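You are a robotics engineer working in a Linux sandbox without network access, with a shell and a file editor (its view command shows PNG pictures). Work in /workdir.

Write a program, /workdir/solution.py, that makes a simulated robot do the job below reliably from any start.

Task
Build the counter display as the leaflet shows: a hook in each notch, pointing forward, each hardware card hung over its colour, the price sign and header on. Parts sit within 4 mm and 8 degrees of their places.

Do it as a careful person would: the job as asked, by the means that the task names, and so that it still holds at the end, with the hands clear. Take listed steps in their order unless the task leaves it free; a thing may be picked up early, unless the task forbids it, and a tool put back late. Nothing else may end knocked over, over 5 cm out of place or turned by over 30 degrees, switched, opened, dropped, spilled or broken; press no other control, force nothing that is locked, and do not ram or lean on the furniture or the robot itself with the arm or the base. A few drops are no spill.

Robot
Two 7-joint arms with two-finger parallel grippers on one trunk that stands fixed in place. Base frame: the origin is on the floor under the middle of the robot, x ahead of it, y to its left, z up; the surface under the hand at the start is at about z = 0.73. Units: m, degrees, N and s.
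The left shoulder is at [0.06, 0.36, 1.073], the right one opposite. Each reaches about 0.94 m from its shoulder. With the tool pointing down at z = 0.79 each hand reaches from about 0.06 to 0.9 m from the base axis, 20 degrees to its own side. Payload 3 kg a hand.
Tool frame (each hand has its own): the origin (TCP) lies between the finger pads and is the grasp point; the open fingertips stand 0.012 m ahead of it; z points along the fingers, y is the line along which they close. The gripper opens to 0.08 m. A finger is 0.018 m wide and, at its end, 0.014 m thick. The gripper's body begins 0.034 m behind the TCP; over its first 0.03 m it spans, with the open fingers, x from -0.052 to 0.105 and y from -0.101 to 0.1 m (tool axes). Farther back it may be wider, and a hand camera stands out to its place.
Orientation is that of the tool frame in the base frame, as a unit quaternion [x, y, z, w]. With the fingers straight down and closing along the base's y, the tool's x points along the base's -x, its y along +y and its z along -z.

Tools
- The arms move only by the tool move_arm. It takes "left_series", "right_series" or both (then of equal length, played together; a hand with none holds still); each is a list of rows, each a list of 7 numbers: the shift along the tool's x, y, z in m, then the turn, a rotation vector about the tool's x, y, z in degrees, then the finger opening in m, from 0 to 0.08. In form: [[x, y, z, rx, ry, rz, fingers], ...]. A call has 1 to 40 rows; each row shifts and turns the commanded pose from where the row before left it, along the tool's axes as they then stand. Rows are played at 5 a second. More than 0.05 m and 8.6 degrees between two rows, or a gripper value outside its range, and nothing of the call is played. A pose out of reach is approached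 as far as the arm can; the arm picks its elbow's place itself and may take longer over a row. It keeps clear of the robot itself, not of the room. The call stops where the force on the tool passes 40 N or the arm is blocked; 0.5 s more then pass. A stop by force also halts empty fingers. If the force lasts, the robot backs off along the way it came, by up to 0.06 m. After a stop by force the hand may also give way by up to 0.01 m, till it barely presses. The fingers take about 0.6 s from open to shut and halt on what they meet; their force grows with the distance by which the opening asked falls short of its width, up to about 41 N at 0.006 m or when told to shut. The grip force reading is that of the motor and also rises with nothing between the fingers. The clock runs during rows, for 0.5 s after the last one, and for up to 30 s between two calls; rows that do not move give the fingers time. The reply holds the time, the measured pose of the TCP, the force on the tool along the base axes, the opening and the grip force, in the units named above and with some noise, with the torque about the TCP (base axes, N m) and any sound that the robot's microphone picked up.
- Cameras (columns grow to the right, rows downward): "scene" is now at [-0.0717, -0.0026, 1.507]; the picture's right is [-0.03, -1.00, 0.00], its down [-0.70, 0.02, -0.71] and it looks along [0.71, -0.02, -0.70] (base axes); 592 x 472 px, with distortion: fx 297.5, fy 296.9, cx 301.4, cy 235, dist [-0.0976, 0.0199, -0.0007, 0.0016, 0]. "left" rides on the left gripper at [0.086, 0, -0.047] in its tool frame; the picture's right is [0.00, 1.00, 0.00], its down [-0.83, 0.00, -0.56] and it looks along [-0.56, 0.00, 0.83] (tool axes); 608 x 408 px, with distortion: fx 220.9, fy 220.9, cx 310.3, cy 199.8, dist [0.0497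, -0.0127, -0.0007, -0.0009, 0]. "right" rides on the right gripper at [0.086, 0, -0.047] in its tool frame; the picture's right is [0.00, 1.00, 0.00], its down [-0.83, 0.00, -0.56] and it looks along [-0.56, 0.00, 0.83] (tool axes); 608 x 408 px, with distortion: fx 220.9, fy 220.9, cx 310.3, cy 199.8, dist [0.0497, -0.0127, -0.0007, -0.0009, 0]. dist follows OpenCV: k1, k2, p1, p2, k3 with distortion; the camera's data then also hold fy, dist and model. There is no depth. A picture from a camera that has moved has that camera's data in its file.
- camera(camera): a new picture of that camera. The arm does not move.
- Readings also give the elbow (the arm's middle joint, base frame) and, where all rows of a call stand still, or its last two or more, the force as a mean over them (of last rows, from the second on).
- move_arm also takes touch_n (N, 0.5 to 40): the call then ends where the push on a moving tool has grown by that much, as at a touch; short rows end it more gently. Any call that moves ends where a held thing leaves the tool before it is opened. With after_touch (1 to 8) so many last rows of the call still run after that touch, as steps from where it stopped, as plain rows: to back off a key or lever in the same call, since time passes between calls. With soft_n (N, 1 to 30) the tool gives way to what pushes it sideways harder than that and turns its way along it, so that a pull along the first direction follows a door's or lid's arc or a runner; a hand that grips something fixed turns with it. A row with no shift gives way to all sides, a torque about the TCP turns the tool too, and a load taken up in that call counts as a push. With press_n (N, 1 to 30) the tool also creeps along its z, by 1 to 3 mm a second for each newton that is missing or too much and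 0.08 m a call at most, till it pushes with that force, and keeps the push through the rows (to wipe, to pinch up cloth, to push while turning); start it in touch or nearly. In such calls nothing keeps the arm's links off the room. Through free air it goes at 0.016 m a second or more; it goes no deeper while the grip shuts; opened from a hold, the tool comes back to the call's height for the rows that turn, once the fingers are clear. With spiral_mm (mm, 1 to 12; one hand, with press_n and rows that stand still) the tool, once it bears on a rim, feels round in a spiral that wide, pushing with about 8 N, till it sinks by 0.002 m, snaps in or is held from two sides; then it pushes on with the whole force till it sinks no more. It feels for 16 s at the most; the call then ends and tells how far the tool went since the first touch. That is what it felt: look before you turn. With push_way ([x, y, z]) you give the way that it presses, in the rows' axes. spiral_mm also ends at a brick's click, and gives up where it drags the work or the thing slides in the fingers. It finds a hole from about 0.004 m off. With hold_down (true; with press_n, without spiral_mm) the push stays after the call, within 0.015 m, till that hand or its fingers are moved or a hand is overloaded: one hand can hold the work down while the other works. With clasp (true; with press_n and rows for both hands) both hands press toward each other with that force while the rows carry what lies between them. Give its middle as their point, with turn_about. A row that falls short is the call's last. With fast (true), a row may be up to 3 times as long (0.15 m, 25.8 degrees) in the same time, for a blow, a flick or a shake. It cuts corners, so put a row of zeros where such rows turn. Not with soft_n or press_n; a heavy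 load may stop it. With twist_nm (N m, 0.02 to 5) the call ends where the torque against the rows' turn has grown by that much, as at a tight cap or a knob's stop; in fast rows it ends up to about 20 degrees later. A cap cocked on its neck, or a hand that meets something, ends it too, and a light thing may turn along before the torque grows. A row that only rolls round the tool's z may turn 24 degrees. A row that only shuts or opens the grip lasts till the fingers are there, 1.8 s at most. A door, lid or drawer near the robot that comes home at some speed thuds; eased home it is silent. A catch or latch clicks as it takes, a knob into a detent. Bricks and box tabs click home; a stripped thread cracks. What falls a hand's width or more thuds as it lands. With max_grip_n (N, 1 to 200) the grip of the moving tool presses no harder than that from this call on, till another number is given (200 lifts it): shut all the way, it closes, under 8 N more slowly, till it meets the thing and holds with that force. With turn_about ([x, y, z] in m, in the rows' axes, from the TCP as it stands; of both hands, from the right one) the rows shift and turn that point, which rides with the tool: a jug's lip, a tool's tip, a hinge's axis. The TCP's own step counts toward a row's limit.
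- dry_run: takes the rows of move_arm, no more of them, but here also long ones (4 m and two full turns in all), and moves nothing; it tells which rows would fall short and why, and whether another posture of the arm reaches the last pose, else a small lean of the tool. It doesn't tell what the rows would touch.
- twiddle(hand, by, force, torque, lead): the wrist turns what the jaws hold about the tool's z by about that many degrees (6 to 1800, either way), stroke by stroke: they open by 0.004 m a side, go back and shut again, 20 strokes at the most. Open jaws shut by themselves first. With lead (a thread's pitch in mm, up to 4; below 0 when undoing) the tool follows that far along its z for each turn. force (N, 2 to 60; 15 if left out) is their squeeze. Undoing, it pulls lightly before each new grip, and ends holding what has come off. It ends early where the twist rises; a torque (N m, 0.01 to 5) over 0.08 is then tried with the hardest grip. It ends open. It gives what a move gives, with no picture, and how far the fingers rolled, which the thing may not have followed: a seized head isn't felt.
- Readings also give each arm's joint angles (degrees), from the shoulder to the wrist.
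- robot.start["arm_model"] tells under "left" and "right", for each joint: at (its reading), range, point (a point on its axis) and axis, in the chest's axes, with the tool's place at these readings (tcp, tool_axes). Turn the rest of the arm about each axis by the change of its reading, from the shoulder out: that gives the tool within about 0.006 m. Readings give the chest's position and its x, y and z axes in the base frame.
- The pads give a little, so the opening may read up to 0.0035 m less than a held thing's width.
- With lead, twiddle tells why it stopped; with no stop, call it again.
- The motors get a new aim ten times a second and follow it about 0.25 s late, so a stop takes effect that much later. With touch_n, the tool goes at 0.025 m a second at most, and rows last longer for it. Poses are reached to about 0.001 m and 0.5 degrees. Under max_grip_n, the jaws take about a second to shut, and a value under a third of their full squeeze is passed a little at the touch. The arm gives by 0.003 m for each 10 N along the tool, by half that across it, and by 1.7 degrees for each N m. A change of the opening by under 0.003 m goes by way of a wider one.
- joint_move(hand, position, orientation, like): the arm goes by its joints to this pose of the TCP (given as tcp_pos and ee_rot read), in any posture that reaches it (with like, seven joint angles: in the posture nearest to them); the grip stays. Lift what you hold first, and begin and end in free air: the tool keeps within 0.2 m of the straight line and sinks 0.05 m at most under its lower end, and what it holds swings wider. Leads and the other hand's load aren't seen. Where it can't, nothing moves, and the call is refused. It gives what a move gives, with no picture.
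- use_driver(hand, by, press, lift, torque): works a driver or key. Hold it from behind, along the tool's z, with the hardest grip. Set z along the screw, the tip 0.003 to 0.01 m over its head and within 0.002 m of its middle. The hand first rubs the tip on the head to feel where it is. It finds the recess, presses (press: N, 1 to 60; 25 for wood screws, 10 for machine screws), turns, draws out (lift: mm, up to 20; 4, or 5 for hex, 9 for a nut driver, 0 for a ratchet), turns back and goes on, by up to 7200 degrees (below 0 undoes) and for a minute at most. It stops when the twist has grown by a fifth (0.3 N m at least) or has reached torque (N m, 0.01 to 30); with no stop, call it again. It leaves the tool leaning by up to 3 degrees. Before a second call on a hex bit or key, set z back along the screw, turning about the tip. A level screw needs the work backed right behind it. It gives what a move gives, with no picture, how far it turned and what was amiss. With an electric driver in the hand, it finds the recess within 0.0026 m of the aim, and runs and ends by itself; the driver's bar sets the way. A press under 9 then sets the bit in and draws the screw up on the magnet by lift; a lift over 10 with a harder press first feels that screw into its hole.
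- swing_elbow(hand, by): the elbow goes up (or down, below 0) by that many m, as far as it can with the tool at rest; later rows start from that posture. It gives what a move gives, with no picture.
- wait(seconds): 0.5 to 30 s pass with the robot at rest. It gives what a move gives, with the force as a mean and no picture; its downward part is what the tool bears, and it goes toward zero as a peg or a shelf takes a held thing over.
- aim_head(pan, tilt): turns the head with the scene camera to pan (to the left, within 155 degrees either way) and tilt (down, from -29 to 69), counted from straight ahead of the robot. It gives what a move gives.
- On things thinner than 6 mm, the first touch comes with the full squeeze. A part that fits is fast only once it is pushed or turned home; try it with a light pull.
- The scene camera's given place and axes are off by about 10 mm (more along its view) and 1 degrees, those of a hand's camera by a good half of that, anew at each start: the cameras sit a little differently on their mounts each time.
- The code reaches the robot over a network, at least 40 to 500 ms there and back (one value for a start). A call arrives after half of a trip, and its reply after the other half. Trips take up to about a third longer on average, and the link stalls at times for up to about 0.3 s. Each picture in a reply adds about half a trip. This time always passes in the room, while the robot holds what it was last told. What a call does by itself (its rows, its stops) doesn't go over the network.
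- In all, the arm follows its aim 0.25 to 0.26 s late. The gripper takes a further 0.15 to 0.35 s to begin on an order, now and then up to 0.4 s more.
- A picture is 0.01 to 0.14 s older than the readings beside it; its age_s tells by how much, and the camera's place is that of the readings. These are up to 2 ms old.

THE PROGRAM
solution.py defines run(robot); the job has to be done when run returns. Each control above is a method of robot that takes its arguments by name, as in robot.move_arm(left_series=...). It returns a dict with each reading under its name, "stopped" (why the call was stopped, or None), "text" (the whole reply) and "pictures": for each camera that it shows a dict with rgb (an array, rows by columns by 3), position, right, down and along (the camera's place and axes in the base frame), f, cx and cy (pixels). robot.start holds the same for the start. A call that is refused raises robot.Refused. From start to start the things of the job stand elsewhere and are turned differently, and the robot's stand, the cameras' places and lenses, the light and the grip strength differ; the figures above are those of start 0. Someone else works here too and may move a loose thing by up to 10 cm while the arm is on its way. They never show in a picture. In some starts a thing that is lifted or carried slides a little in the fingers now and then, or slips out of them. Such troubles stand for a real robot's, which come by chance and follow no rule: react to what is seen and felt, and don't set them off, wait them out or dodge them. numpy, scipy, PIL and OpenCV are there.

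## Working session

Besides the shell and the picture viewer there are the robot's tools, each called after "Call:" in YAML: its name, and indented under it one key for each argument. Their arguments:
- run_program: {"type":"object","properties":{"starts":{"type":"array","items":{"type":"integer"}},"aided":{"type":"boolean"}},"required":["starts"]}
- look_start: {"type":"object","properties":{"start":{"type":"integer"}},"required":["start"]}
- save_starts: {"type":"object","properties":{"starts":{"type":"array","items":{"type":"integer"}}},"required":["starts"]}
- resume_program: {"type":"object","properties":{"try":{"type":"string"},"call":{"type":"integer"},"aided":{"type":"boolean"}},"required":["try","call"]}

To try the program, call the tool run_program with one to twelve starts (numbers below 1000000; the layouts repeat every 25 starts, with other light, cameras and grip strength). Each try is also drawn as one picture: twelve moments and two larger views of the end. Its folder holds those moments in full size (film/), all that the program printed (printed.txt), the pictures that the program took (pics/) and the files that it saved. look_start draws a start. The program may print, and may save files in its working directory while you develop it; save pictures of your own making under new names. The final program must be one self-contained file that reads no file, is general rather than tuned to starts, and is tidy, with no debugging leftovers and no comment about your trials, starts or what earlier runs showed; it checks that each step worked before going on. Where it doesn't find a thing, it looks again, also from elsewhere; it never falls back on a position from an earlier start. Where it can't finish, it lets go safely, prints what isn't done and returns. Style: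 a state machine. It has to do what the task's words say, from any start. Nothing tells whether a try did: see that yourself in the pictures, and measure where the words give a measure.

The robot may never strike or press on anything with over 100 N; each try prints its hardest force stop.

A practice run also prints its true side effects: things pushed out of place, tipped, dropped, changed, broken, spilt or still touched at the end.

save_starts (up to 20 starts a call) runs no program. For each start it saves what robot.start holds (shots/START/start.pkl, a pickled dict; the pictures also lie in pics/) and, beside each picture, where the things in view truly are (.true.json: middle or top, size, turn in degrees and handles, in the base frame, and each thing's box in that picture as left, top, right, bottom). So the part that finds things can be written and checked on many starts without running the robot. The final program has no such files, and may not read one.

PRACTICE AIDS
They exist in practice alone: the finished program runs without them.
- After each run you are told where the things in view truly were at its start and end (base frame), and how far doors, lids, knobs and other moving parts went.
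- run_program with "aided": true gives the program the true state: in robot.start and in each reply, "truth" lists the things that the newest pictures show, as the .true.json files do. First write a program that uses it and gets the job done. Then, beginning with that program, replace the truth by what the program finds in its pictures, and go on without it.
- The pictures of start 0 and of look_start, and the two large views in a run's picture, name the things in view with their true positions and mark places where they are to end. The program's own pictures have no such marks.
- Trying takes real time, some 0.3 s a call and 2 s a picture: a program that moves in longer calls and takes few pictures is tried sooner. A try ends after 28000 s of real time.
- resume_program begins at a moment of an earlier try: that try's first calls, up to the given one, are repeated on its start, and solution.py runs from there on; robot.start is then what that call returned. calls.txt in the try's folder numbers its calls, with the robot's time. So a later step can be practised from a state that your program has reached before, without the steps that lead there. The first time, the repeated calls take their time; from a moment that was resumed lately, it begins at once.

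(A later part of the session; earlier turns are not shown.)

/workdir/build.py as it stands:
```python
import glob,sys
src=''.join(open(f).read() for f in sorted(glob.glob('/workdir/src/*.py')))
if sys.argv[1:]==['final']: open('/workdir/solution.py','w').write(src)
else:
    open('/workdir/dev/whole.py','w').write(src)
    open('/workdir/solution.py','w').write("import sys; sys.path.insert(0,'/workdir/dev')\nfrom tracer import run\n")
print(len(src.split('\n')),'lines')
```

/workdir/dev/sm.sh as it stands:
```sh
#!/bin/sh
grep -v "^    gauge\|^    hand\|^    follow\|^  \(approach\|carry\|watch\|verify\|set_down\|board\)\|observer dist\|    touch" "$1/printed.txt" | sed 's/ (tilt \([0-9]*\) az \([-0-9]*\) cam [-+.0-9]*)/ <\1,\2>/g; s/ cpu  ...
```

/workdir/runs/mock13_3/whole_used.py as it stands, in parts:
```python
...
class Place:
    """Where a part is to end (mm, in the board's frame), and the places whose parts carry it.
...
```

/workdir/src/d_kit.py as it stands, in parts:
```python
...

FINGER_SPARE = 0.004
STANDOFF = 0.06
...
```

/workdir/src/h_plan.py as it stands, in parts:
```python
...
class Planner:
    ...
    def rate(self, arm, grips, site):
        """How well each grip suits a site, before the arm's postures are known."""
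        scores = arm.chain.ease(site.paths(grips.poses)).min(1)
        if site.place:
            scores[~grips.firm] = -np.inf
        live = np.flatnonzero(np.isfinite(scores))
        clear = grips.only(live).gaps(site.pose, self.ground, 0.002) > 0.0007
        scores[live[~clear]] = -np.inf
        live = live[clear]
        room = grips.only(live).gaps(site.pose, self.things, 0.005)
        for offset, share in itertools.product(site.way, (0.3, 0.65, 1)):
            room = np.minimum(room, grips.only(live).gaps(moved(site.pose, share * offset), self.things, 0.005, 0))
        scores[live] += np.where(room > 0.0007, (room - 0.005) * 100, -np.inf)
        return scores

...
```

```bash
cd /workdir && sed -i 's/> 0\.0007/> GRAZE/g' src/h_plan.py && sed -i 's/^FINGER_SPARE = 0.004$/FINGER_SPARE, GRAZE = 0.004, 3e-4/; s/> 3e-4)/> GRAZE)/' src/d_kit.py && grep -n GRAZE src/*.py | cut -c1-150 && python build.py && cd dev && (python t_plan.py 18 0 1 2 3 4 5 6 7 8 9 10 11 > /tmp/a.txt & python t_plan.py 12 13 14 15 16 17 19 20 21 22 23 24 > /tmp/b.txt; wait); cat /tmp/a.txt /tmp/b.txt | cut -c1-260
```

```text
src/d_kit.py:5:FINGER_SPARE, GRAZE = 0.004, 3e-4
src/d_kit.py:111:            free = held & (hand_boxes(width + 0.001, 0, 0.004).gaps(poses, self.shape.solid, 0.001) > GRAZE)
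src/d_kit.py:117:        return grips.only(grips.gaps(np.eye(4), self.shape.solid, 0.001) > GRAZE)
src/h_plan.py:73:        clear = grips.only(live).gaps(site.pose, self.ground, 0.002) > GRAZE
src/h_plan.py:79:        scores[live] += np.where(room > GRAZE, (room - 0.005) * 100, -np.inf)
src/h_plan.py:183:            chosen = distinct(grips, np.where(grips.gaps(poses[0], self.ground, 0.002) > GRAZE, scores, -np.inf), 30)
2550 lines
18 35s 20 legs; hook(211,329)~>(-15,250); hook(-23,346)>(-105,325); hook(95,403)>(-105,325); hook(-15,250)>(-120,300); hook(-198,254)~>(-150,200); yellow card(176,-401)>(-105,-200); blue card(-197,-114)>(-105,-200)
0 12s 16 legs; red card(195,-254)~>(-135,-175); hook(-27,204)>(-60,175); hook(161,333)>(-15,250)
1 12s 15 legs; yellow card(187,-218)~>(-135,175); red card(-60,-223)>(-60,175)
2 24s 16 legs; red card(121,-19)>(-45,225); hook(-106,404)>(-135,275); hook(158,377)~~>(-105,325)
3 9s 15 legs; yellow card(142,-246)>(-105,250); green card(168,-394)>(-75,250)
4 11s 15 legs; red card(134,-216)>(-105,-400); hook(209,327)~~>(-90,200)
5 23s 19 legs; red card(98,-191)>(-120,-150); hook(68,436)>(-45,150); hook(-196,237)>(-150,75); hook(162,315)~>(0,375); blue card(-16,-159)>(-105,-150); green card(175,-341)~>(-105,-175)
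6 17s 18 legs; post(100,320)>left post; hook(138,266)~~>(-45,250); hook(-94,428)>(-90,275); hook(113,379)>(-30,275); green card(183,-340)~>(-135,275)
7 9s 16 legs; hook(216,324)>(-60,175); red card(160,-240)>(-105,150); blue card(-66,-274)>(-105,150)
8 12s 17 legs; yellow card(161,-148)~>(30,-250); hook(-127,400)>(-150,275); red card(179,-256)~>(-60,-175); blue card(170,-332)>(-45,250)
9 9s 14 legs; red card(171,-345)>(-60,250)
10 8s 14 legs; yellow card(154,-136)>(-60,-225)
11 12s 16 legs; hook(-10,360)>(-45,175); hook(202,303)>(-15,350); yellow card(194,-265)~>(-45,-150)
12 13s 14 legs; blue card(163,-252)>(-75,175)
13 18s 17 legs; hook(-8,211)>(-135,250); hook(-67,467)~>(-45,400); yellow card(195,-290)~>(-105,-400); green card(-130,-211)>(-120,275)
14 10s 14 legs; yellow card(147,-226)>(-75,-175)
15 12s 16 legs; hook(-32,389)>(-150,300); hook(129,365)>(-30,275); green card(142,-228)~>(-45,-150)
16 29s 18 legs; red card(173,-118)~~>(-15,225); green card(159,-177)>(45,-225); hook(-118,349)>(-120,275); hook(78,274)>(-15,325); yellow card(129,-399)>(-75,250)
17 11s 14 legs; hook(-24,251)>(-60,175)
19 14s 16 legs; crossbar(-22,-30)>(-60,250); hook(20,250)>(-45,250); hook(201,338)>(-30,250)
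20 10s 16 legs; hook(150,253)~~>(-135,175); yellow card(176,-373)~>(-90,150); blue card(45,-222)~>(-90,150)
21 17s 16 legs; red card(153,19)>(-60,-175); hook(-98,512)>(-105,250); yellow card(-161,-201)>(-45,225)
22 11s 15 legs; blue card(162,-198)>(-105,-400); green card(-83,-207)>(-60,-175)
23 12s 16 legs; crossbar(161,-13)~~>(0,-200); red card(142,-275)>(-75,250); blue card(-50,-93)~>(-105,250)
24 9s 15 legs; hook(160,382)>(-15,275); hook(87,198)~>(-15,225)
```

```bash
cd /workdir
rm -rf /tmp/src_bak8; cp -r src /tmp/src_bak8; rm -rf runs/mock10_0 runs/mock19_1 runs/mock10_2; cat dev/opts.json; ls dev/STOP dev/resume.txt; tail -3 runs/011_start10/printed.txt | cut -c1-200; df -h /workdir | tail -1
```

```text
{"troubles":8,"seconds":4500}
ABORT
Not done: red card, yellow card, blue card, green card, header
end t=1771 real 2401 cpu 252 mem 910 calls 1090 pics 338 troubles 3
/dev/vda        252G  3.9G   78G   5% /
ls: cannot access 'dev/STOP': No such file or directory
ls: cannot access 'dev/resume.txt': No such file or directory
```

Call:
run_program:
  starts: [43,52,66,73,54,32,55]
  aided: true

```text
start 43: the program ran to its end; ended at 1847 s after 1233 calls; force stops 0; side effects: none; picture: runs/012_start43/film.png
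truly, at the start (base frame, m): display post middle [0.825, 0.11, 0.835], turned -90.0 degrees; display post middle [0.825, 0.19, 0.835], turned -90.0 degrees; display crossbar middle [0.659, -0.193, 0.76], turned -95.0 degrees; display hook middle [0.702, 0.216, 0.752], turned -80.0 degrees; display hook middle [0.936, 0.199, 0.738], turned 96.0 degrees; display hook middle [0.82, 0.273, 0.752], turned 47.0 degrees; display hook middle [0.527, 0.124, 0.738], turned -73.0 degrees; red hardware card middle [0.74, -0.534, 0.747], turned -62.0 degrees; yellow hardware card middle [0.901, -0.531, 0.744], turned 180.0 degrees; blue hardware card middle [0.528, -0.244, 0.738], turned 117.0 degrees; green hardware card middle [0.762, -0.384, 0.747], turned -1.0 degrees; price sign middle [0.625, -0.43, 0.761], turned -90.0 degrees; header sign middle [0.602, -0.098, 0.773], turned 88.0 degrees; counter display board middle [0.725, -0.13, 0.746], turned -90.0 degrees; display plinth middle [0.787, -0.13, 0.766], turned -90.0 degrees
truly, at the end (base frame, m): display post middle [0.809, 0.02, 0.852], turned -90.0 degrees; display post middle [0.809, -0.28, 0.851], turned 180.0 degrees; display crossbar middle [0.809, -0.131, 0.919], turned -90.0 degrees; display hook middle [0.78, -0.165, 0.915], turned -90.0 degrees; display hook middle [0.779, -0.028, 0.915], turned -90.0 degrees; display hook middle [0.78, -0.096, 0.916], turned -90.0 degrees; display hook middle [0.78, -0.232, 0.915], turned -90.0 degrees; red hardware card middle [0.778, -0.028, 0.87], turned 90.0 degrees; yellow hardware card middle [0.901, -0.531, 0.744], turned 180.0 degrees; blue hardware card middle [0.781, -0.165, 0.87], turned 88.0 degrees; green hardware card middle [0.781, -0.232, 0.87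], turned 91.0 degrees; price sign middle [0.748, -0.131, 0.777], turned -90.0 degrees; header sign middle [0.711, 0.196, 0.773], turned 30.0 degrees
and #1199 1v trust 2.1 g/a 2.6 a 16684 e 0.85/448 d 0.3 slid [-2.6 -0.6  1.6 -0.3 -2.5 -1.1] err [0.2 0.  0.7] (yaw 90.0 tilt 2)
  carry #1199 t=1794
    hand #1201 1v trust 2.1 g/a 2.6 a 16729 e 0.84/448 d 0.3 slid [ 0.1  0.1  0.4 -0.1 -0.   0. ] err [1.1 0.  0.9] (yaw 90.0 tilt 2)
  watch #1201 t=1796
    observer dist 261 elev 37 az 113 along-y 0.75
    hand #1204 2v trust 2.1 g/a 2.6 a 17560 e 0.71/778 d 0.3 slid [-0.   0.1  0.  -0.2  0.1 -0.1] err [ 1.1 -0.1  0.9] (yaw 90.0 tilt 2)
    gauge 2v seat [ 0.9  0.3  0.6  0.  -2.8  0.7] part-seat [-65.3   2.4  13.    1.2   1.9  -1.3] d 0.3 err [ 1.2 -0.2  0.9] (yaw 90.0 tilt 2)
    hand #1210 2v trust 2.0 g/a 2.5 a 17556 e 0.69/768 d 0.3 slid [ 0.2 -0.1  0.3 -0.1  0.1 -0.1] err [1.2 0.6 0.9] (yaw 91.0 tilt 3)
    gauge 2v seat [ 1.   0.6  0.2  0.3 -2.7  0.2] part-seat [-47.4  -0.8   9.4   0.   -0.    0.2] d 0.3 err [1.3 0.7 0.9] (yaw 91.0 tilt 3)
    hand #1216 2v trust 1.3 g/a 1.8 a 16139 e 0.72/725 d 0.3 slid [-0.1 -0.3  0.2 -0.   0.6  0.1] err [0.7 0.6 0.7] (yaw 91.0 tilt 3)
    gauge 2v seat [ 1.7 -0.6 -0.1 -0.5 -3.4  2.1] part-seat [-0.   0.2  2.3  0.9  0.  -2.3] d 0.3 err [0.7 0.6 0.7] (yaw 91.0 tilt 3)
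  verify #1218 t=1822
    follow #1220 green card 2v trust 1.5 g/a 2.0 a 9333 e 0.63/850 d 0.4 moved 1.6 3.0 err [1.3 0.1 2. ] (yaw 91.0 tilt 2)
    gauge 2v seat [ 0.8  0.   1.  -0.2 -3.1  0.6] part-seat [-0.4  0.2 -2.7  1.9  1.3 -1.6] d 0.3 err [0.6 0.2 1.8] (yaw 91.0 tilt 2)
  inspect #1220 t=1822
    follow #1232 hook 4v trust 1.3 g/a 3.2 a 2669 e 0.58/952 d 0.6 moved 1.7 3.2 err [ 0.5 -0.5  2.4] (yaw -90.0 tilt 4)
    follow #1232 red card 4v trust 1.1 g/a 1.6 a 6179 e 0.59/1437 d 0.6 moved 2.4 0.2 err [ 0.6 -0.2  2. ] (yaw 90.0 tilt 2)
    follow #1232 blue card 4v trust 0.7 g/a 1.2 a 5931 e 0.56/1500 d 0.6 moved 1.1 0.5 err [0.5 0.5 2.7] (yaw 88.0 tilt 2)
    follow #1232 green card 4v trust 0.1 g/a 0.6 a 6716 e 0.51/1705 d 0.5 moved 1.1 0.4 err [0.1 0.3 2.8] (yaw 91.0 tilt 2)
    gauge 4v seat [ 1.1 -0.4  0.2 -0.1 -3.3  0.4] part-seat [-3.5  0.3 -1.6 -0.2  1.9  0. ] d 0.4 err [ 0.9 -0.1  1.9] (yaw 90.0 tilt 2)
    gauge 4v seat [ 1.8 -0.8  0.1 -0.3 -4.3 -1.5] part-seat [-1.3 -0.  -1.4 -1.2  2.5 -0.7] d 0.4 err [0.8 0.2 2.2] (yaw 88.0 tilt 2)
    gauge 4v seat [ 1.7  0.4  0.4  0.7 -4.3  0.4] part-seat [-1.3 -0.5 -1.4  1.   2.4 -0. ] d 0.4 err [ 0.6 -0.2  2.4] (yaw 91.0 tilt 2)
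  finish #1232 t=1842
Not done: yellow card, header
end t=1847 real 4336 cpu 217 mem 435 calls 1233 pics 352 troubles 3

start 52: the program ran to its end; ended at 1526 s after 947 calls; force stops 0; side effects: none; picture: runs/012_start52/film.png
truly, at the start (base frame, m): display post middle [0.825, 0.11, 0.835], turned -90.0 degrees; display post middle [0.825, 0.19, 0.835], turned -90.0 degrees; display crossbar middle [0.689, -0.23, 0.759], turned 89.0 degrees; display hook middle [0.752, 0.163, 0.752], turned -147.0 degrees; display hook middle [0.592, 0.164, 0.752], turned 30.0 degrees; display hook middle [0.884, 0.246, 0.76], turned -66.0 degrees; display hook middle [0.62, 0.273, 0.752], turned -96.0 degrees; red hardware card middle [0.846, -0.149, 0.762], turned -73.0 degrees; yellow hardware card middle [0.665, -0.548, 0.747], turned 170.0 degrees; blue hardware card middle [0.57, -0.456, 0.747], turned -8.0 degrees; green hardware card middle [0.728, -0.448, 0.75], turned -75.0 degrees; price sign middle [0.625, -0.43, 0.761], turned -90.0 degrees; header sign middle [0.6, -0.13, 0.773], turned -90.0 degrees; counter display board middle [0.725, -0.13, 0.746], turned -90.0 degrees; display plinth middle [0.787, -0.13, 0.766], turned -90.0 degrees
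truly, at the end (base frame, m): display post middle [0.809, -0.28, 0.852], turned -90.0 degrees; display post middle [0.809, 0.02, 0.852], turned -90.0 degrees; display crossbar middle [0.808, -0.13, 0.918], turned 90.0 degrees; display hook middle [0.778, -0.096, 0.916], turned -90.0 degrees; display hook middle [0.778, -0.232, 0.916], turned -90.0 degrees; display hook middle [0.778, -0.028, 0.916], turned -90.0 degrees; display hook middle [0.778, -0.164, 0.916], turned -90.0 degrees; red hardware card middle [0.78, -0.028, 0.871], turned 90.0 degrees; yellow hardware card middle [0.779, -0.096, 0.871], turned 92.0 degrees; blue hardware card middle [0.78, -0.164, 0.871], turned 89.0 degrees; green hardware card middle [0.78, -0.232, 0.871], turned 89.0 degrees; price sign middle [0.748, -0.131, 0.777], turned -89.0 degrees; header sign middle [0.806, -0.13, 0.959], turned 90.0 degrees
d 0.6 0.0 err [ 1.2 -0.6  1.1] (yaw 90.0 tilt 0)
    hand #911 1v trust 3.0 g/a 3.5 a 13976 e 0.90/405 d 1.4 slid [ 0.2  1.2 -1.   0.4  0.4  0.3] err [ 1.4 -0.4  2.4] (yaw 90.0 tilt 1)
  carry #911 t=1470
    hand #914 1v trust 2.6 g/a 3.1 a 13657 e 0.82/407 d 3.9 slid [ 3.  -0.1 -0.1 -0.  -1.5 -0.2] err [1.5 1.4 2.3] (yaw 90.0 tilt 1)
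  watch #914 t=1474
    observer dist 240 elev 16 az 162 along-y 0.91
    hand #917 2v trust 1.6 g/a 2.1 a 22626 e 0.75/1227 d 1.2 slid [-0.7  0.2  0.   0.   1.   0. ] err [0.7 0.1 3.2] (yaw 90.0 tilt 1)
    gauge 2v seat [-1.7  0.4  0.5  0.  -0.  -0.3] part-seat [ 1.5  0.3 46.1 -0.4 -0.2  0.1] d 0.5 err [0.6 0.4 1.9] (yaw 90.0 tilt 1)
    hand #923 2v trust 1.5 g/a 2.0 a 20937 e 0.76/1074 d 1.0 slid [ 0.1  0.1 -1.   0.   0.4  0.2] err [1.2 0.1 2.1] (yaw 89.0 tilt 1)
    gauge 2v seat [-1.4 -0.1  0.3  0.  -0.  -0.2] part-seat [-1.2  0.5 26.5  0.3 -0.  -0.3] d 0.5 err [ 1.2 -0.9  1. ] (yaw 89.0 tilt 1)
    touch #927 short [ 0.5 -0.4  5.1] F [ 0.4  0.5 -0.2] [-2.  2.  2.]
    hand #929 2v trust 2.2 g/a 2.7 a 19237 e 0.79/897 d 1.0 slid [ 0.7  0.2 -0.3  0.  -0.  -0.2] err [ 1.2 -0.2  2.1] (yaw 90.0 tilt 1)
    gauge 2v seat [-0.9 -0.3  0.3  0.  -0.  -0.3] part-seat [ 0.3  0.3  0.8 -0.1 -0.1  0.1] d 0.5 err [ 1.2 -0.3  1.4] (yaw 90.0 tilt 1)
  verify #931 t=1500
    follow #933 header 2v trust 1.7 g/a 2.2 a 14932 e 0.69/1685 d 1.2 moved 2.7 2.6 err [1.4 0.1 1.6] (yaw 90.0 tilt 3)
    gauge 2v seat [-1.3 -0.1 -0.   0.  -0.  -0.3] part-seat [-2.1  0.2  0.8 -0.1 -2.6  0.2] d 0.5 err [ 1.4 -0.2  1. ] (yaw 90.0 tilt 3)
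  inspect #933 t=1500
    follow #946 blue card 4v trust 1.0 g/a 1.5 a 4944 e 0.61/1317 d 0.6 moved 0.5 0.3 err [ 0.2 -0.1  1.5] (yaw 89.0 tilt 2)
    follow #946 green card 4v trust 1.0 g/a 1.5 a 4169 e 0.59/1213 d 0.6 moved 0.9 1.2 err [ 0.4 -0.8  1.5] (yaw 89.0 tilt 2)
    gauge 4v seat [ 1.3  0.9  0.3  1.7 -3.6 -0.2] part-seat [-1.  -1.  -1.2 -1.6  2.5 -0.6] d 0.4 err [ 1.2 -0.3  0.9] (yaw 90.0 tilt 1)
    gauge 4v seat [ 0.2 -0.3  0.6  0.4 -2.9  0.8] part-seat [-1.5 -0.2 -1.5  1.2  1.7  1.6] d 0.4 err [ 0.6 -0.8  0.9] (yaw 92.0 tilt 2)
    gauge 4v seat [ 0.6  0.4  0.6  1.2 -4.   0.1] part-seat [-1.1 -0.6 -0.9 -1.1  2.3 -0.8] d 0.4 err [ 0.4 -0.6  1.5] (yaw 89.0 tilt 2)
    gauge 4v seat [ 0.2 -0.8  1.  -0.6 -3.4 -1.7] part-seat [-0.3 -0.3 -1.5  1.8  2.   0.6] d 0.5 err [ 0.6 -1.5  1.4] (yaw 89.0 tilt 2)
  finish #946 t=1521
The display is built.
end t=1526 real 4007 cpu 138 mem 376 calls 947 pics 283 troubles 1

start 66: the program ran to its end; ended at 1503 s after 997 calls; force stops 0; side effects: none; picture: runs/012_start66/film.png
truly, at the start (base frame, m): display post middle [0.825, 0.16, 0.835], turned -90.0 degrees; display post middle [0.825, 0.24, 0.835], turned -90.0 degrees; display crossbar middle [0.665, -0.08, 0.76], turned -90.0 degrees; display hook middle [0.803, 0.193, 0.752], turned 85.0 degrees; display hook middle [0.722, 0.341, 0.752], turned 88.0 degrees; display hook middle [0.63, 0.17, 0.752], turned -177.0 degrees; display hook middle [0.608, 0.268, 0.752], turned 124.0 degrees; red hardware card middle [0.898, -0.198, 0.746], turned -64.0 degrees; yellow hardware card middle [0.854, -0.478, 0.747], turned 162.0 degrees; blue hardware card middle [0.641, -0.475, 0.747], turned 91.0 degrees; green hardware card middle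 [0.884, -0.257, 0.747], turned -62.0 degrees; price sign middle [0.625, -0.38, 0.761], turned -90.0 degrees; header sign middle [0.6, -0.08, 0.773], turned -90.0 degrees; counter display board middle [0.725, -0.08, 0.746], turned -90.0 degrees; display plinth middle [0.787, -0.08, 0.766], turned -90.0 degrees
truly, at the end (base frame, m): display post middle [0.809, -0.23, 0.852], turned 0.0 degrees; display post middle [0.809, 0.07, 0.852], turned -90.0 degrees; display crossbar middle [0.808, -0.08, 0.918], turned -90.0 degrees; display hook middle [0.779, -0.046, 0.916], turned -90.0 degrees; display hook middle [0.779, -0.113, 0.916], turned -90.0 degrees; display hook middle [0.779, -0.181, 0.916], turned -90.0 degrees; display hook middle [0.779, 0.022, 0.916], turned -90.0 degrees; red hardware card middle [0.78, 0.022, 0.871], turned 89.0 degrees; yellow hardware card middle [0.781, -0.046, 0.871], turned 91.0 degrees; blue hardware card middle [0.779, -0.113, 0.871], turned 89.0 degrees; green hardware card middle [0.781, -0.181, 0.871], turned 89.0 degrees; price sign middle [0.748, -0.081, 0.777], turned -91.0 degrees; header sign middle [0.807, -0.081, 0.959], turned -90.0 degrees
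. ] err [-0.3  0.   0.7] (yaw -90.0 tilt 0)
  carry #963 t=1445
    hand #967 1v trust 0.8 g/a 1.3 a 18923 e 0.89/301 d 0.7 slid [ 0.3  0.1  1.   0.1  0.  -0. ] err [ 0.3 -0.2  1. ] (yaw -90.0 tilt 0)
  watch #967 t=1450
    observer dist 237 elev 31 az -178 along-y 0.85
    hand #970 2v trust 1.4 g/a 1.9 a 30697 e 0.78/1419 d 0.6 slid [-0.3  0.1  0.5  0.3 -0.1 -0.2] err [0.1 0.3 1. ] (yaw -90.0 tilt 0)
    gauge 2v seat [-1.5  0.3 -0.5  0.  -0.  -0. ] part-seat [ 0.9  0.1 47.5 -0.1  0.6 -0.2] d 0.5 err [0.1 0.2 1.1] (yaw -90.0 tilt 0)
    hand #976 2v trust 1.8 g/a 2.3 a 29813 e 0.70/1354 d 0.7 slid [ 2.7 -0.1  0.4 -0.1 -0.5 -0.1] err [ 0.5  1.3 -0.8] (yaw -90.0 tilt 1)
    gauge 2v seat [-1.5  0.9 -1.6  0.  -0.   0.3] part-seat [-0.7  0.5 26.7 -0.4  0.1 -0.5] d 0.6 err [ 0.3  1.2 -0.8] (yaw -90.0 tilt 1)
    touch #980 short [-0.  -0.7  4.1] F [0.4 1.1 1.2] [-25.  -2.   0.]
    hand #982 2v trust 2.0 g/a 2.5 a 27655 e 0.72/1248 d 0.7 slid [-0.9 -0.4  0.1 -0.2  0.1  0.2] err [-0.3  0.2 -0.1] (yaw -90.0 tilt 1)
    gauge 2v seat [-1.1 -0.3 -1.   0.  -0.   0.1] part-seat [-0.8 -0.4  1.1 -0.4 -0.3  0.1] d 0.6 err [-0.4  0.2  0.2] (yaw -90.0 tilt 1)
  verify #984 t=1474
    follow #986 header 2v trust 2.3 g/a 2.8 a 14940 e 0.74/1385 d 0.8 moved 3.1 1.4 err [0.  0.8 0.6] (yaw -90.0 tilt 2)
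    gauge 2v seat [-1.5  0.7 -0.1  0.  -0.   0.3] part-seat [-2.3  0.3  1.3 -0.3 -1.5 -0.2] d 0.5 err [-0.2  0.9  1.3] (yaw -90.0 tilt 2)
  inspect #986 t=1474
    follow #996 blue card 4v trust 0.6 g/a 1.1 a 4196 e 0.53/1276 d 0.6 moved 1.0 0.8 err [ 1.2 -1.7  1.6] (yaw 89.0 tilt 2)
    follow #996 green card 4v trust 0.4 g/a 0.9 a 4749 e 0.54/1265 d 0.6 moved 0.6 1.7 err [ 0.7 -1.3  1.4] (yaw 89.0 tilt 2)
    follow #996 header 4v trust 1.7 g/a 2.2 a 61361 e 0.63/3853 d 0.4 moved 2.2 0.6 err [ 0.5 -1.1  0.6] (yaw -90.0 tilt 2)
    gauge 4v seat [ 1.1  0.4  0.  -0.  -3.2 -1.5] part-seat [-0.9 -0.2 -0.4 -0.4  1.1  0.9] d 0.5 err [ 0.9 -0.9  1.3] (yaw 89.0 tilt 2)
    gauge 4v seat [ 2.1  0.2 -0.6  0.4 -4.2  0.1] part-seat [-0.7  0.1 -0.  -1.1  2.6  0.9] d 0.4 err [ 1.  -0.8  1.1] (yaw 91.0 tilt 2)
    gauge 4v seat [ 2.4  1.3 -0.1  0.8 -4.8 -0.2] part-seat [-2.9 -0.8 -0.6 -1.3  2.9 -1.3] d 0.5 err [ 1.1 -1.6  0.8] (yaw 89.0 tilt 2)
    gauge 4v seat [ 2.7  0.8 -0.5  0.5 -5.  -0.2] part-seat [-1.4 -0.1  0.  -1.5  3.1 -0.9] d 0.5 err [ 0.7 -1.5  1.2] (yaw 89.0 tilt 2)
  finish #996 t=1497
The display is built.
end t=1502 real 3938 cpu 151 mem 399 calls 997 pics 289 troubles 5

start 73: the program ran to its end; ended at 1328 s after 885 calls; force stops 0; side effects: none; picture: runs/012_start73/film.png
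truly, at the start (base frame, m): display post middle [0.825, 0.16, 0.835], turned -90.0 degrees; display post middle [0.825, 0.24, 0.835], turned -90.0 degrees; display crossbar middle [0.886, -0.093, 0.752], turned -90.0 degrees; display hook middle [0.833, 0.297, 0.752], turned 86.0 degrees; display hook middle [0.602, 0.169, 0.752], turned 148.0 degrees; display hook middle [0.685, 0.13, 0.752], turned 76.0 degrees; display hook middle [0.651, 0.319, 0.752], turned -42.0 degrees; red hardware card middle [0.867, -0.356, 0.747], turned -163.0 degrees; yellow hardware card middle [0.849, -0.475, 0.747], turned -26.0 degrees; blue hardware card middle [0.675, -0.173, 0.748], turned -107.0 degrees; green hardware card middle [0.758, -0.465, 0.747], turned 28.0 degrees; price sign middle [0.625, -0.38, 0.761], turned -90.0 degrees; header sign middle [0.6, -0.08, 0.773], turned -90.0 degrees; counter display board middle [0.725, -0.08, 0.746], turned -90.0 degrees; display plinth middle [0.787, -0.08, 0.766], turned -90.0 degrees
truly, at the end (base frame, m): display post middle [0.809, -0.23, 0.851], turned -90.0 degrees; display post middle [0.809, 0.07, 0.852], turned -90.0 degrees; display crossbar middle [0.809, -0.081, 0.918], turned -90.0 degrees; display hook middle [0.779, 0.021, 0.916], turned -90.0 degrees; display hook middle [0.78, -0.183, 0.916], turned -90.0 degrees; display hook middle [0.78, -0.115, 0.916], turned -90.0 degrees; display hook middle [0.779, -0.047, 0.916], turned -90.0 degrees; red hardware card middle [0.78, 0.022, 0.871], turned 90.0 degrees; yellow hardware card middle [0.779, -0.047, 0.871], turned 90.0 degrees; blue hardware card middle [0.78, -0.115, 0.871], turned 90.0 degrees; green hardware card middle [0.781, -0.183, 0.871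], turned 90.0 degrees; price sign middle [0.748, -0.081, 0.777], turned -90.0 degrees; header sign middle [0.808, -0.081, 0.959], turned -90.0 degrees
 ] err [ 0.4  0.1 -0.3] (yaw -91.0 tilt 0)
  carry #849 t=1274
    hand #853 1v trust 3.1 g/a 3.8 a 12157 e 0.91/167 d 3.6 slid [0.  0.2 0.5 0.2 0.2 0.2] err [ 0.4 -0.1 -0.5] (yaw -90.0 tilt 1)
  watch #853 t=1279
    observer dist 240 elev 16 az 161 along-y 0.91
    hand #856 2v trust 2.1 g/a 2.6 a 22983 e 0.71/1109 d 1.4 slid [ 0.3  0.3 -0.5 -0.7 -0.7 -0. ] err [-0.5 -0.4  0.7] (yaw -90.0 tilt 1)
    gauge 2v seat [-3.5 -0.7 -0.3 -0.  -0.   0.4] part-seat [ 1.4  0.3 48.8  0.7  0.7 -0.1] d 0.8 err [-0.8 -0.4  1. ] (yaw -90.0 tilt 1)
    hand #862 2v trust 1.9 g/a 3.0 a 22696 e 0.67/1112 d 1.4 slid [ 0.3 -0.4 -0.2  0.5  0.2  0. ] err [-0.6 -0.6  0.6] (yaw -90.0 tilt 1)
    gauge 2v seat [-2.4 -0.7 -0.3 -0.  -0.   0.5] part-seat [-0.   0.1 25.5  0.  -0.5 -0.3] d 0.8 err [-0.1 -0.5  0.6] (yaw -90.0 tilt 1)
    touch #866 short [ 1.  -0.3  4.7] F [ 1.2 -0.5  1.2] [-7. -2. -4.]
    hand #868 2v trust 1.8 g/a 3.4 a 22749 e 0.66/1097 d 1.4 slid [ 0.1  0.2 -0.1 -0.1  0.1  0. ] err [-0.3 -0.   0.9] (yaw -89.0 tilt 0)
    gauge 2v seat [-1.8 -0.5 -0.3 -0.  -0.   0.2] part-seat [ 0.2 -0.7  0.8 -0.  -0.1  0.3] d 0.8 err [-0.3 -0.1  1. ] (yaw -89.0 tilt 0)
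  verify #870 t=1302
    follow #872 header 2v trust 1.7 g/a 3.3 a 18475 e 0.65/1366 d 0.6 moved 1.6 0.7 err [-0.6 -0.4  1.2] (yaw -90.0 tilt 2)
    gauge 2v seat [-1.6  0.   0.  -0.  -0.  -0. ] part-seat [-1.5 -0.6  0.9  0.1 -1.3  0.3] d 0.4 err [-0.8 -0.5  1.3] (yaw -90.0 tilt 2)
  inspect #872 t=1302
    follow #884 red card 4v trust 0.9 g/a 1.4 a 5634 e 0.50/1344 d 0.6 moved 1.6 2.0 err [1.7 0.2 2.5] (yaw 90.0 tilt 5)
    follow #884 yellow card 4v trust 1.2 g/a 1.7 a 5526 e 0.58/1400 d 0.6 moved 1.8 1.2 err [ 0.1 -0.2  1.6] (yaw 90.0 tilt 2)
    follow #884 green card 4v trust 0.7 g/a 1.2 a 6750 e 0.58/1672 d 0.5 moved 1.0 0.4 err [-0.7 -0.7  1.7] (yaw 90.0 tilt 2)
    gauge 4v seat [ 0.8  0.3  0.8  0.3 -3.3  0.5] part-seat [ 0.3  0.5 -0.8 -4.8 -1.   0.1] d 0.5 err [ 1.5 -0.2  2.2] (yaw 90.0 tilt 5)
    gauge 4v seat [ 1.5 -0.4  0.4  1.3 -4.1  2.7] part-seat [-3.1  0.  -0.5 -1.8  3.  -2.4] d 0.4 err [-0.3 -0.4  1.7] (yaw 90.0 tilt 2)
    gauge 4v seat [ 2.5 -0.1 -0.7  0.5 -5.2 -0.8] part-seat [-2.3 -1.   0.8 -0.9  3.1  0.8] d 0.4 err [ 0.4 -1.   1.9] (yaw 90.0 tilt 2)
    gauge 4v seat [ 2.8  0.6 -0.4  1.5 -5.1 -0.1] part-seat [-2.6 -1.5  0.4 -0.4  3.5  0.4] d 0.4 err [-0.6 -0.8  1.7] (yaw 90.0 tilt 2)
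  finish #884 t=1322
The display is built.
end t=1328 real 3776 cpu 135 mem 376 calls 885 pics 261 troubles 2

start 54: the program ran to its end; ended at 1236 s after 795 calls; force stops 0; side effects: none; picture: runs/012_start54/film.png
truly, at the start (base frame, m): display post middle [0.825, 0.21, 0.835], turned -90.0 degrees; display post middle [0.825, 0.29, 0.835], turned -90.0 degrees; display crossbar middle [0.669, -0.142, 0.758], turned -88.0 degrees; display hook middle [0.728, 0.237, 0.752], turned 28.0 degrees; display hook middle [0.561, 0.203, 0.752], turned -25.0 degrees; display hook middle [0.934, 0.297, 0.742], turned 139.0 degrees; display hook middle [0.735, 0.174, 0.752], turned 86.0 degrees; red hardware card middle [0.859, -0.247, 0.747], turned 35.0 degrees; yellow hardware card middle [0.79, -0.33, 0.75], turned 30.0 degrees; blue hardware card middle [0.81, -0.48, 0.744], turned 40.0 degrees; green hardware card middle [0.542, -0.327, 0.744], turned 80.0 degrees; price sign middle [0.625, -0.33, 0.761], turned -90.0 degrees; header sign middle [0.599, -0.062, 0.773], turned 89.0 degrees
truly, at the end (base frame, m): display post middle [0.809, 0.12, 0.852], turned -90.0 degrees; display post middle [0.809, -0.18, 0.852], turned -90.0 degrees; display crossbar middle [0.808, -0.031, 0.918], turned -90.0 degrees; display hook middle [0.778, -0.064, 0.916], turned -90.0 degrees; display hook middle [0.778, -0.132, 0.916], turned -90.0 degrees; display hook middle [0.778, 0.003, 0.916], turned -90.0 degrees; display hook middle [0.779, 0.071, 0.916], turned -90.0 degrees; red hardware card middle [0.779, 0.072, 0.871], turned 88.0 degrees; yellow hardware card middle [0.78, 0.003, 0.871], turned 91.0 degrees; blue hardware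 card middle [0.778, -0.064, 0.87], turned 88.0 degrees; green hardware card middle [0.778, -0.132, 0.871], turned 88.0 degrees; price sign middle [0.748, -0.03, 0.777], turned -90.0 degrees; header sign middle [0.807, -0.03, 0.959], turned 90.0 degrees
0.3 moved 0.1 0.1 err [-0.3 -0.2  0.9] (yaw 89.0 tilt 0)
    hand #757 1v trust 3.2 g/a 3.7 a 6433 e 0.90/745 d 0.7 slid [-0.4  0.1 -0.2  0.1  0.2  0.1] err [-0.  -0.1  0.9] (yaw 89.0 tilt 0)
  carry #757 t=1180
    hand #761 1v trust 2.6 g/a 3.1 a 6395 e 0.78/756 d 0.7 slid [-0.3  0.2  0.1 -0.   0.2  0.1] err [-0.5  0.1  0.7] (yaw 90.0 tilt 0)
  watch #761 t=1185
    observer dist 236 elev 32 az -161 along-y 0.81
    hand #764 2v trust 2.2 g/a 3.0 a 18725 e 0.71/1893 d 0.6 slid [ 0.1  0.1 -0.2 -0.1 -0.1 -0.1] err [0.3 0.3 0.8] (yaw 90.0 tilt 0)
    gauge 2v seat [-1.7  0.9  0.   0.  -0.  -0. ] part-seat [ 2.1 -1.2 46.8  0.1  0.1  0.2] d 0.3 err [0.3 0.1 1.2] (yaw 90.0 tilt 0)
    hand #770 2v trust 2.3 g/a 3.1 a 17118 e 0.73/1821 d 0.6 slid [-0.7 -0.4  0.2  0.   0.1  0. ] err [0.3 0.1 1.1] (yaw 90.0 tilt 0)
    gauge 2v seat [-1.7  1.5 -0.1  0.  -0.  -0.3] part-seat [ 0.1 -0.  26.  -0.  -0.2  0.5] d 0.4 err [ 0.4 -0.   1.3] (yaw 90.0 tilt 0)
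    touch #774 short [-0.5  0.3  4.3] F [0.  0.6 0.9] [ 0. -4.  5.]
    hand #776 2v trust 2.6 g/a 3.1 a 15463 e 0.78/1728 d 0.6 slid [-0.1  0.5  0.3  0.   0.   0. ] err [-0.5 -0.   0.9] (yaw 90.0 tilt 0)
    gauge 2v seat [-1.7  1.2  0.2  0.  -0.  -0.2] part-seat [-0.8  0.2  0.7 -0.1 -0.3 -0. ] d 0.4 err [-0.5 -0.1  1.3] (yaw 90.0 tilt 0)
  verify #778 t=1209
    follow #780 header 2v trust 1.4 g/a 2.6 a 12447 e 0.59/1970 d 0.8 moved 0.4 2.1 err [2.2 0.5 0.9] (yaw 90.0 tilt 3)
    gauge 2v seat [-0.1 -0.1 -0.   0.  -0.  -0.1] part-seat [-1.6  1.3  0.2 -0.6 -1.9 -1. ] d 0.4 err [2.3 0.6 0.5] (yaw 90.0 tilt 3)
  inspect #780 t=1209
    follow #791 red card 4v trust 0.2 g/a 0.7 a 2049 e 0.52/718 d 1.0 moved 4.6 4.9 err [ 0.6  0.6 -2. ] (yaw 88.0 tilt 2)
    follow #791 red card 4v trust 0.2 g/a 0.7 a 2049 e 0.52/718 d 1.0 moved 4.6 4.9 err [ 0.6  0.6 -2. ] (yaw 88.0 tilt 2)
    gauge 5v seat [ 1.3 -0.3 -0.3 -0.5 -4.5 -0.7] part-seat [-1.9  0.2 -0.4 -0.5  1.4 -1.4] d 0.4 err [ 1.5 -0.6  1.1] (yaw 88.0 tilt 2)
    gauge 5v seat [-0.3 -0.1  0.2  0.7 -3.4  0.6] part-seat [-1.2 -0.  -1.5 -1.   2.   0.3] d 0.4 err [-0.5  0.4  0.7] (yaw 91.0 tilt 2)
    gauge 5v seat [-1.4 -0.7  1.3 -0.7 -2.  -0.5] part-seat [-1.9  0.3 -2.5  1.2  0.8 -2. ] d 0.4 err [-0.4 -0.9  1.7] (yaw 88.0 tilt 2)
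    gauge 5v seat [-0.4  1.   0.6  0.9 -3.6 -0.1] part-seat [-1.3 -1.3 -1.2 -0.7  0.1 -4.6] d 0.4 err [ 1.2 -0.8  1.3] (yaw 88.0 tilt 2)
  finish #794 t=1231
The display is built.
end t=1236 real 3613 cpu 129 mem 376 calls 795 pics 251 troubles 1

start 32: the program ran to its end; ended at 1403 s after 911 calls; force stops 0; side effects: none; picture: runs/012_start32/film.png
truly, at the start (base frame, m): display post middle [0.825, 0.21, 0.835], turned -90.0 degrees; display post middle [0.825, 0.29, 0.835], turned -90.0 degrees; display crossbar middle [0.665, -0.03, 0.76], turned -90.0 degrees; display hook middle [0.941, 0.294, 0.742], turned 40.0 degrees; display hook middle [0.715, 0.37, 0.752], turned 46.0 degrees; display hook middle [0.663, 0.224, 0.752], turned -173.0 degrees; display hook middle [0.618, 0.263, 0.752], turned -173.0 degrees; red hardware card middle [0.885, -0.27, 0.747], turned 155.0 degrees; yellow hardware card middle [0.746, -0.325, 0.749], turned -111.0 degrees; blue hardware card middle [0.659, -0.304, 0.747], turned -2.0 degrees; green hardware card middle [0.878, -0.405, 0.747], turned -123.0 degrees; price sign middle [0.625, -0.33, 0.761], turned -90.0 degrees; header sign middle [0.563, -0.203, 0.773], turned -87.0 degrees; counter display board middle [0.725, -0.03, 0.746], turned -90.0 degrees; display plinth middle [0.787, -0.03, 0.766], turned -90.0 degrees
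truly, at the end (base frame, m): display post middle [0.81, -0.18, 0.851], turned -90.0 degrees; display post middle [0.81, 0.12, 0.851], turned -90.0 degrees; display crossbar middle [0.81, -0.03, 0.918], turned -90.0 degrees; display hook middle [0.78, 0.071, 0.916], turned -90.0 degrees; display hook middle [0.78, 0.004, 0.916], turned -90.0 degrees; display hook middle [0.78, -0.064, 0.916], turned -90.0 degrees; display hook middle [0.78, -0.132, 0.916], turned -90.0 degrees; red hardware card middle [0.78, 0.072, 0.871], turned 87.0 degrees; yellow hardware card middle [0.782, 0.004, 0.871], turned 90.0 degrees; blue hardware card middle [0.779, -0.064, 0.871], turned 90.0 degrees; green hardware card middle [0.782, -0.132, 0.871], turned 90.0 degrees; price sign middle [0.748, -0.031, 0.777], turned -90.0 degrees; header sign middle [0.809, -0.03, 0.959], turned -90.0 degrees
8 slid [-0.3  0.1  0.1  0.1  0.2 -0.1] err [-1.   0.1  1. ] (yaw -90.0 tilt 0)
  watch #877 t=1338
    observer dist 239 elev 31 az -159 along-y 0.80
    hand #880 2v trust 2.0 g/a 2.5 a 19532 e 0.74/2200 d 0.6 slid [ 0.2  0.1  0.2 -0.1 -0.1 -0. ] err [-1.2 -0.1  0.9] (yaw -90.0 tilt 0)
    gauge 2v seat [-1.6  1.1 -0.1  0.  -0.  -0.2] part-seat [ 1.6 -0.3 47.1 -0.1 -0.1  0.2] d 0.4 err [-1.2 -0.2  1.1] (yaw -90.0 tilt 0)
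    hand #886 2v trust 2.0 g/a 2.5 a 18113 e 0.74/2140 d 0.6 slid [ 0.4  0.  -0.2 -0.1  0.1  0. ] err [-1. -0.  2.] (yaw -90.0 tilt 0)
    gauge 2v seat [-0.6  1.8  0.6  0.  -0.  -0.3] part-seat [-0.2 -0.9 26.2 -0.  -0.1  0.4] d 0.4 err [-1.1 -0.2  1.9] (yaw -90.0 tilt 0)
    touch #890 short [-0.3 -0.2  4.7] F [-0.4 -0.4  0.4] [ 2. -2.  2.]
    hand #892 2v trust 2.0 g/a 2.5 a 16271 e 0.76/2066 d 0.6 slid [ 0.2 -0.   0.   0.1 -0.2  0.1] err [-1.1 -0.6  1.3] (yaw -91.0 tilt 0)
    gauge 2v seat [-0.9  1.2  0.4  0.  -0.  -0.4] part-seat [0.  0.3 0.9 0.1 0.  0. ] d 0.4 err [-1.1 -0.6  1.3] (yaw -91.0 tilt 0)
  verify #894 t=1365
    follow #896 header 2v trust 1.1 g/a 2.3 a 13031 e 0.53/2027 d 0.8 moved 1.5 0.9 err [0.2 0.5 1.7] (yaw -90.0 tilt 1)
    gauge 2v seat [-0.9  1.   0.3  0.  -0.  -0.2] part-seat [-1.2  0.5  0.9 -0.2 -1.2 -0.3] d 0.4 err [-0.3  0.4  1.3] (yaw -90.0 tilt 1)
  inspect #896 t=1365
    follow #907 red card 4v trust -0.4 g/a 0.1 a 1897 e 0.53/1153 d 0.9 moved 0.5 0.4 err [ 0.6 -1.2  1.7] (yaw 87.0 tilt 3)
    follow #907 blue card 4v trust 0.7 g/a 1.2 a 5640 e 0.50/1536 d 0.6 moved 0.4 1.3 err [ 0.1 -0.6  1.5] (yaw 90.0 tilt 1)
    follow #907 green card 4v trust 0.7 g/a 1.2 a 3668 e 0.60/974 d 0.7 moved 0.5 2.9 err [-0.4 -0.8  0.9] (yaw 90.0 tilt 2)
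    follow #907 red card 4v trust -0.4 g/a 0.1 a 1897 e 0.53/1153 d 0.9 moved 0.5 0.4 err [ 0.6 -1.2  1.7] (yaw 87.0 tilt 3)
    gauge 5v seat [ 2.3  2.   0.   1.  -3.8 -4.2] part-seat [-3.1 -2.1 -0.3 -3.5  2.4  1.4] d 0.4 err [-0.2 -1.   1.1] (yaw 87.0 tilt 3)
    gauge 5v seat [ 1.3  0.3  0.3  0.2 -3.6 -0.9] part-seat [-1.2 -0.4 -0.7 -0.6  2.3  1. ] d 0.4 err [-1.1 -1.2  1.2] (yaw 90.0 tilt 2)
    gauge 5v seat [ 1.8  0.9  0.1  0.5 -4.3 -0.4] part-seat [-3.7 -0.5 -0.2 -0.7  3.   0.4] d 0.4 err [-0.2 -0.6  1.3] (yaw 90.0 tilt 1)
    gauge 5v seat [ 2.7  1.3 -0.6  1.4 -5.   0.5] part-seat [-1.6 -1.   0.4 -2.9  3.9 -0.3] d 0.4 err [-0.4 -0.8  1.3] (yaw 90.0 tilt 2)
  finish #910 t=1398
The display is built.
end t=1403 real 3834 cpu 120 mem 376 calls 911 pics 255 troubles 1

start 55: the program ran to its end; ended at 1845 s after 1190 calls; force stops 0; side effects: none; picture: runs/012_start55/film.png
truly, at the start (base frame, m): display post middle [0.825, 0.21, 0.835], turned -90.0 degrees; display post middle [0.825, 0.29, 0.835], turned -90.0 degrees; display crossbar middle [0.665, -0.03, 0.76], turned -90.0 degrees; display hook middle [0.529, 0.207, 0.738], turned -113.0 degrees; display hook middle [0.63, 0.349, 0.752], turned -99.0 degrees; display hook middle [0.793, 0.405, 0.752], turned 84.0 degrees; display hook middle [0.887, 0.283, 0.76], turned -36.0 degrees; red hardware card middle [0.823, -0.222, 0.772], turned -10.0 degrees; yellow hardware card middle [0.541, -0.244, 0.743], turned 13.0 degrees; blue hardware card middle [0.709, -0.189, 0.747], turned 0.0 degrees; green hardware card middle [0.909, -0.372, 0.743], turned -14.0 degrees; price sign middle [0.625, -0.33, 0.761], turned -90.0 degrees; header sign middle [0.626, 0.088,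 0.773], turned -91.0 degrees; counter display board middle [0.725, -0.03, 0.746], turned -90.0 degrees; display plinth middle [0.787, -0.03, 0.766], turned -90.0 degrees
truly, at the end (base frame, m): display post middle [0.809, -0.181, 0.852], turned -90.0 degrees; display post middle [0.809, 0.119, 0.852], turned -90.0 degrees; display crossbar middle [0.808, -0.031, 0.919], turned -90.0 degrees; display hook middle [0.779, 0.002, 0.916], turned -89.0 degrees; display hook middle [0.778, -0.065, 0.916], turned -90.0 degrees; display hook middle [0.779, -0.133, 0.915], turned -90.0 degrees; display hook middle [0.779, 0.071, 0.915], turned -90.0 degrees; red hardware card middle [0.788, 0.07, 0.871], turned -91.0 degrees; yellow hardware card middle [0.62, -0.031, 0.747], turned -90.0 degrees; blue hardware card middle [0.635, 0.118, 0.747], turned -88.0 degrees; green hardware card middle [0.778, -0.133, 0.87], turned 93.0 degrees; price sign middle [0.748, -0.03, 0.777], turned -90.0 degrees; header sign middle [0.71, 0.294, 0.773], turned 30.0 degrees
 trust 0.7 g/a 1.2 a 18445 e 0.75/542 d 0.4 slid [-0.1  0.1  0.3  0.1  0.3  0.2] err [-0.6  1.3  2.4] (yaw 90.0 tilt 7)
  watch #1127 t=1731
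    observer dist 270 elev 6 az 93 along-y 0.99
    hand #1130 2v trust 0.6 g/a 1.1 a 18657 e 0.71/689 d 0.3 slid [ 0.1 -0.1  0.1 -0.1 -0.1 -0.4] err [-0.7  1.3  2.3] (yaw 90.0 tilt 7)
    gauge 2v seat [ 2.9  1.2  1.   1.9 -2.9  1.3] part-seat [-67.    1.5   4.2  -1.5  -3.4  -0.8] d 0.3 err [-0.7  1.2  2.3] (yaw 90.0 tilt 7)
    hand #1134 2v trust 0.8 g/a 1.3 a 18809 e 0.70/685 d 0.3 slid [-0.1  0.1  0.   0.2 -0.   0.8] err [-0.9  1.9  2.4] (yaw 91.0 tilt 4)
    gauge 2v seat [ 1.4  0.6  1.1  1.9 -2.5  2.6] part-seat [-45.5   1.7   8.7  -0.1  -0.4  -2.4] d 0.3 err [-0.9  1.9  2.4] (yaw 91.0 tilt 4)
    hand #1140 2v trust 0.8 g/a 1.3 a 18606 e 0.66/690 d 0.4 slid [-0.2 -0.  -0.1  0.1 -0.1  0.1] err [-0.5  1.6  2.4] (yaw 93.0 tilt 4)
    gauge 2v seat [ 0.1  1.   1.4  2.1 -2.   2.9] part-seat [ 1.  -0.4  1.5 -0.2 -0.7 -0.6] d 0.3 err [-0.4  1.6  2.4] (yaw 93.0 tilt 4)
  verify #1142 t=1756
    follow #1144 green card 2v trust 0.5 g/a 1.0 a 7054 e 0.47/754 d 0.5 moved 2.5 0.2 err [-0.8  1.4  5.2] (yaw 93.0 tilt 2)
    gauge 2v seat [ 1.   0.7  0.8  0.8 -4.3  2.1] part-seat [-3.2 -0.2  0.4  1.1  2.3  0.9] d 0.3 err [-0.7  1.4  4.4] (yaw 93.0 tilt 2)
    gauge 3v seat [ 0.7  0.6  0.9  0.8 -3.9  2.4] part-seat [-2.7 -0.  -0.6  1.1  1.6  0.8] d 0.2 err [-0.4  1.5  3.6] (yaw 93.0 tilt 2)
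  inspect #1148 t=1769
    follow #1157 hook 4v trust 0.8 g/a 3.8 a 3459 e 0.49/1105 d 0.5 moved 0.8 1.6 err [-0.3  0.8  1.4] (yaw -89.0 tilt 4)
    follow #1157 green card 4v trust 0.4 g/a 0.9 a 3277 e 0.52/1058 d 0.6 moved 1.8 1.1 err [-0.4  0.7  1.9] (yaw 93.0 tilt 2)
    gauge 4v seat [ 2.2 -0.1 -0.1  0.3 -5.4  1.4] part-seat [-4.3  0.  -1.3  1.9  4.3  1.6] d 0.5 err [-0.4  0.8  1.7] (yaw 93.0 tilt 2)
NO ERRAND for green card
  survey #1157 t=1793
    follow #1190 green card 14v trust 0.6 g/a 1.1 a 10722 e 0.62/1667 d 0.5 moved 0.8 0.4 err [-0.8  1.3  2.2] (yaw 93.0 tilt 2)
  board [724.6 -29.9 740.9] crossbar[ 85   0 179]; header[-16 324  33]; post[ 84 151 112]; post[  85 -150  113]; price sign[23  0 38]; red card[ 63 100 133]; yellow card[-105    0    8]; blue card[-91 148   8]; green card[  53 -102  131]; hook[  54 -102  177]; hook[ 54 -34 176]; hook[ 54 101 176]; hook[ 54  32 177]
  finish #1190 t=1845
Not done: red card, yellow card, blue card, green card, header
end t=1845 real 4287 cpu 198 mem 376 calls 1190 pics 394 troubles 2
```

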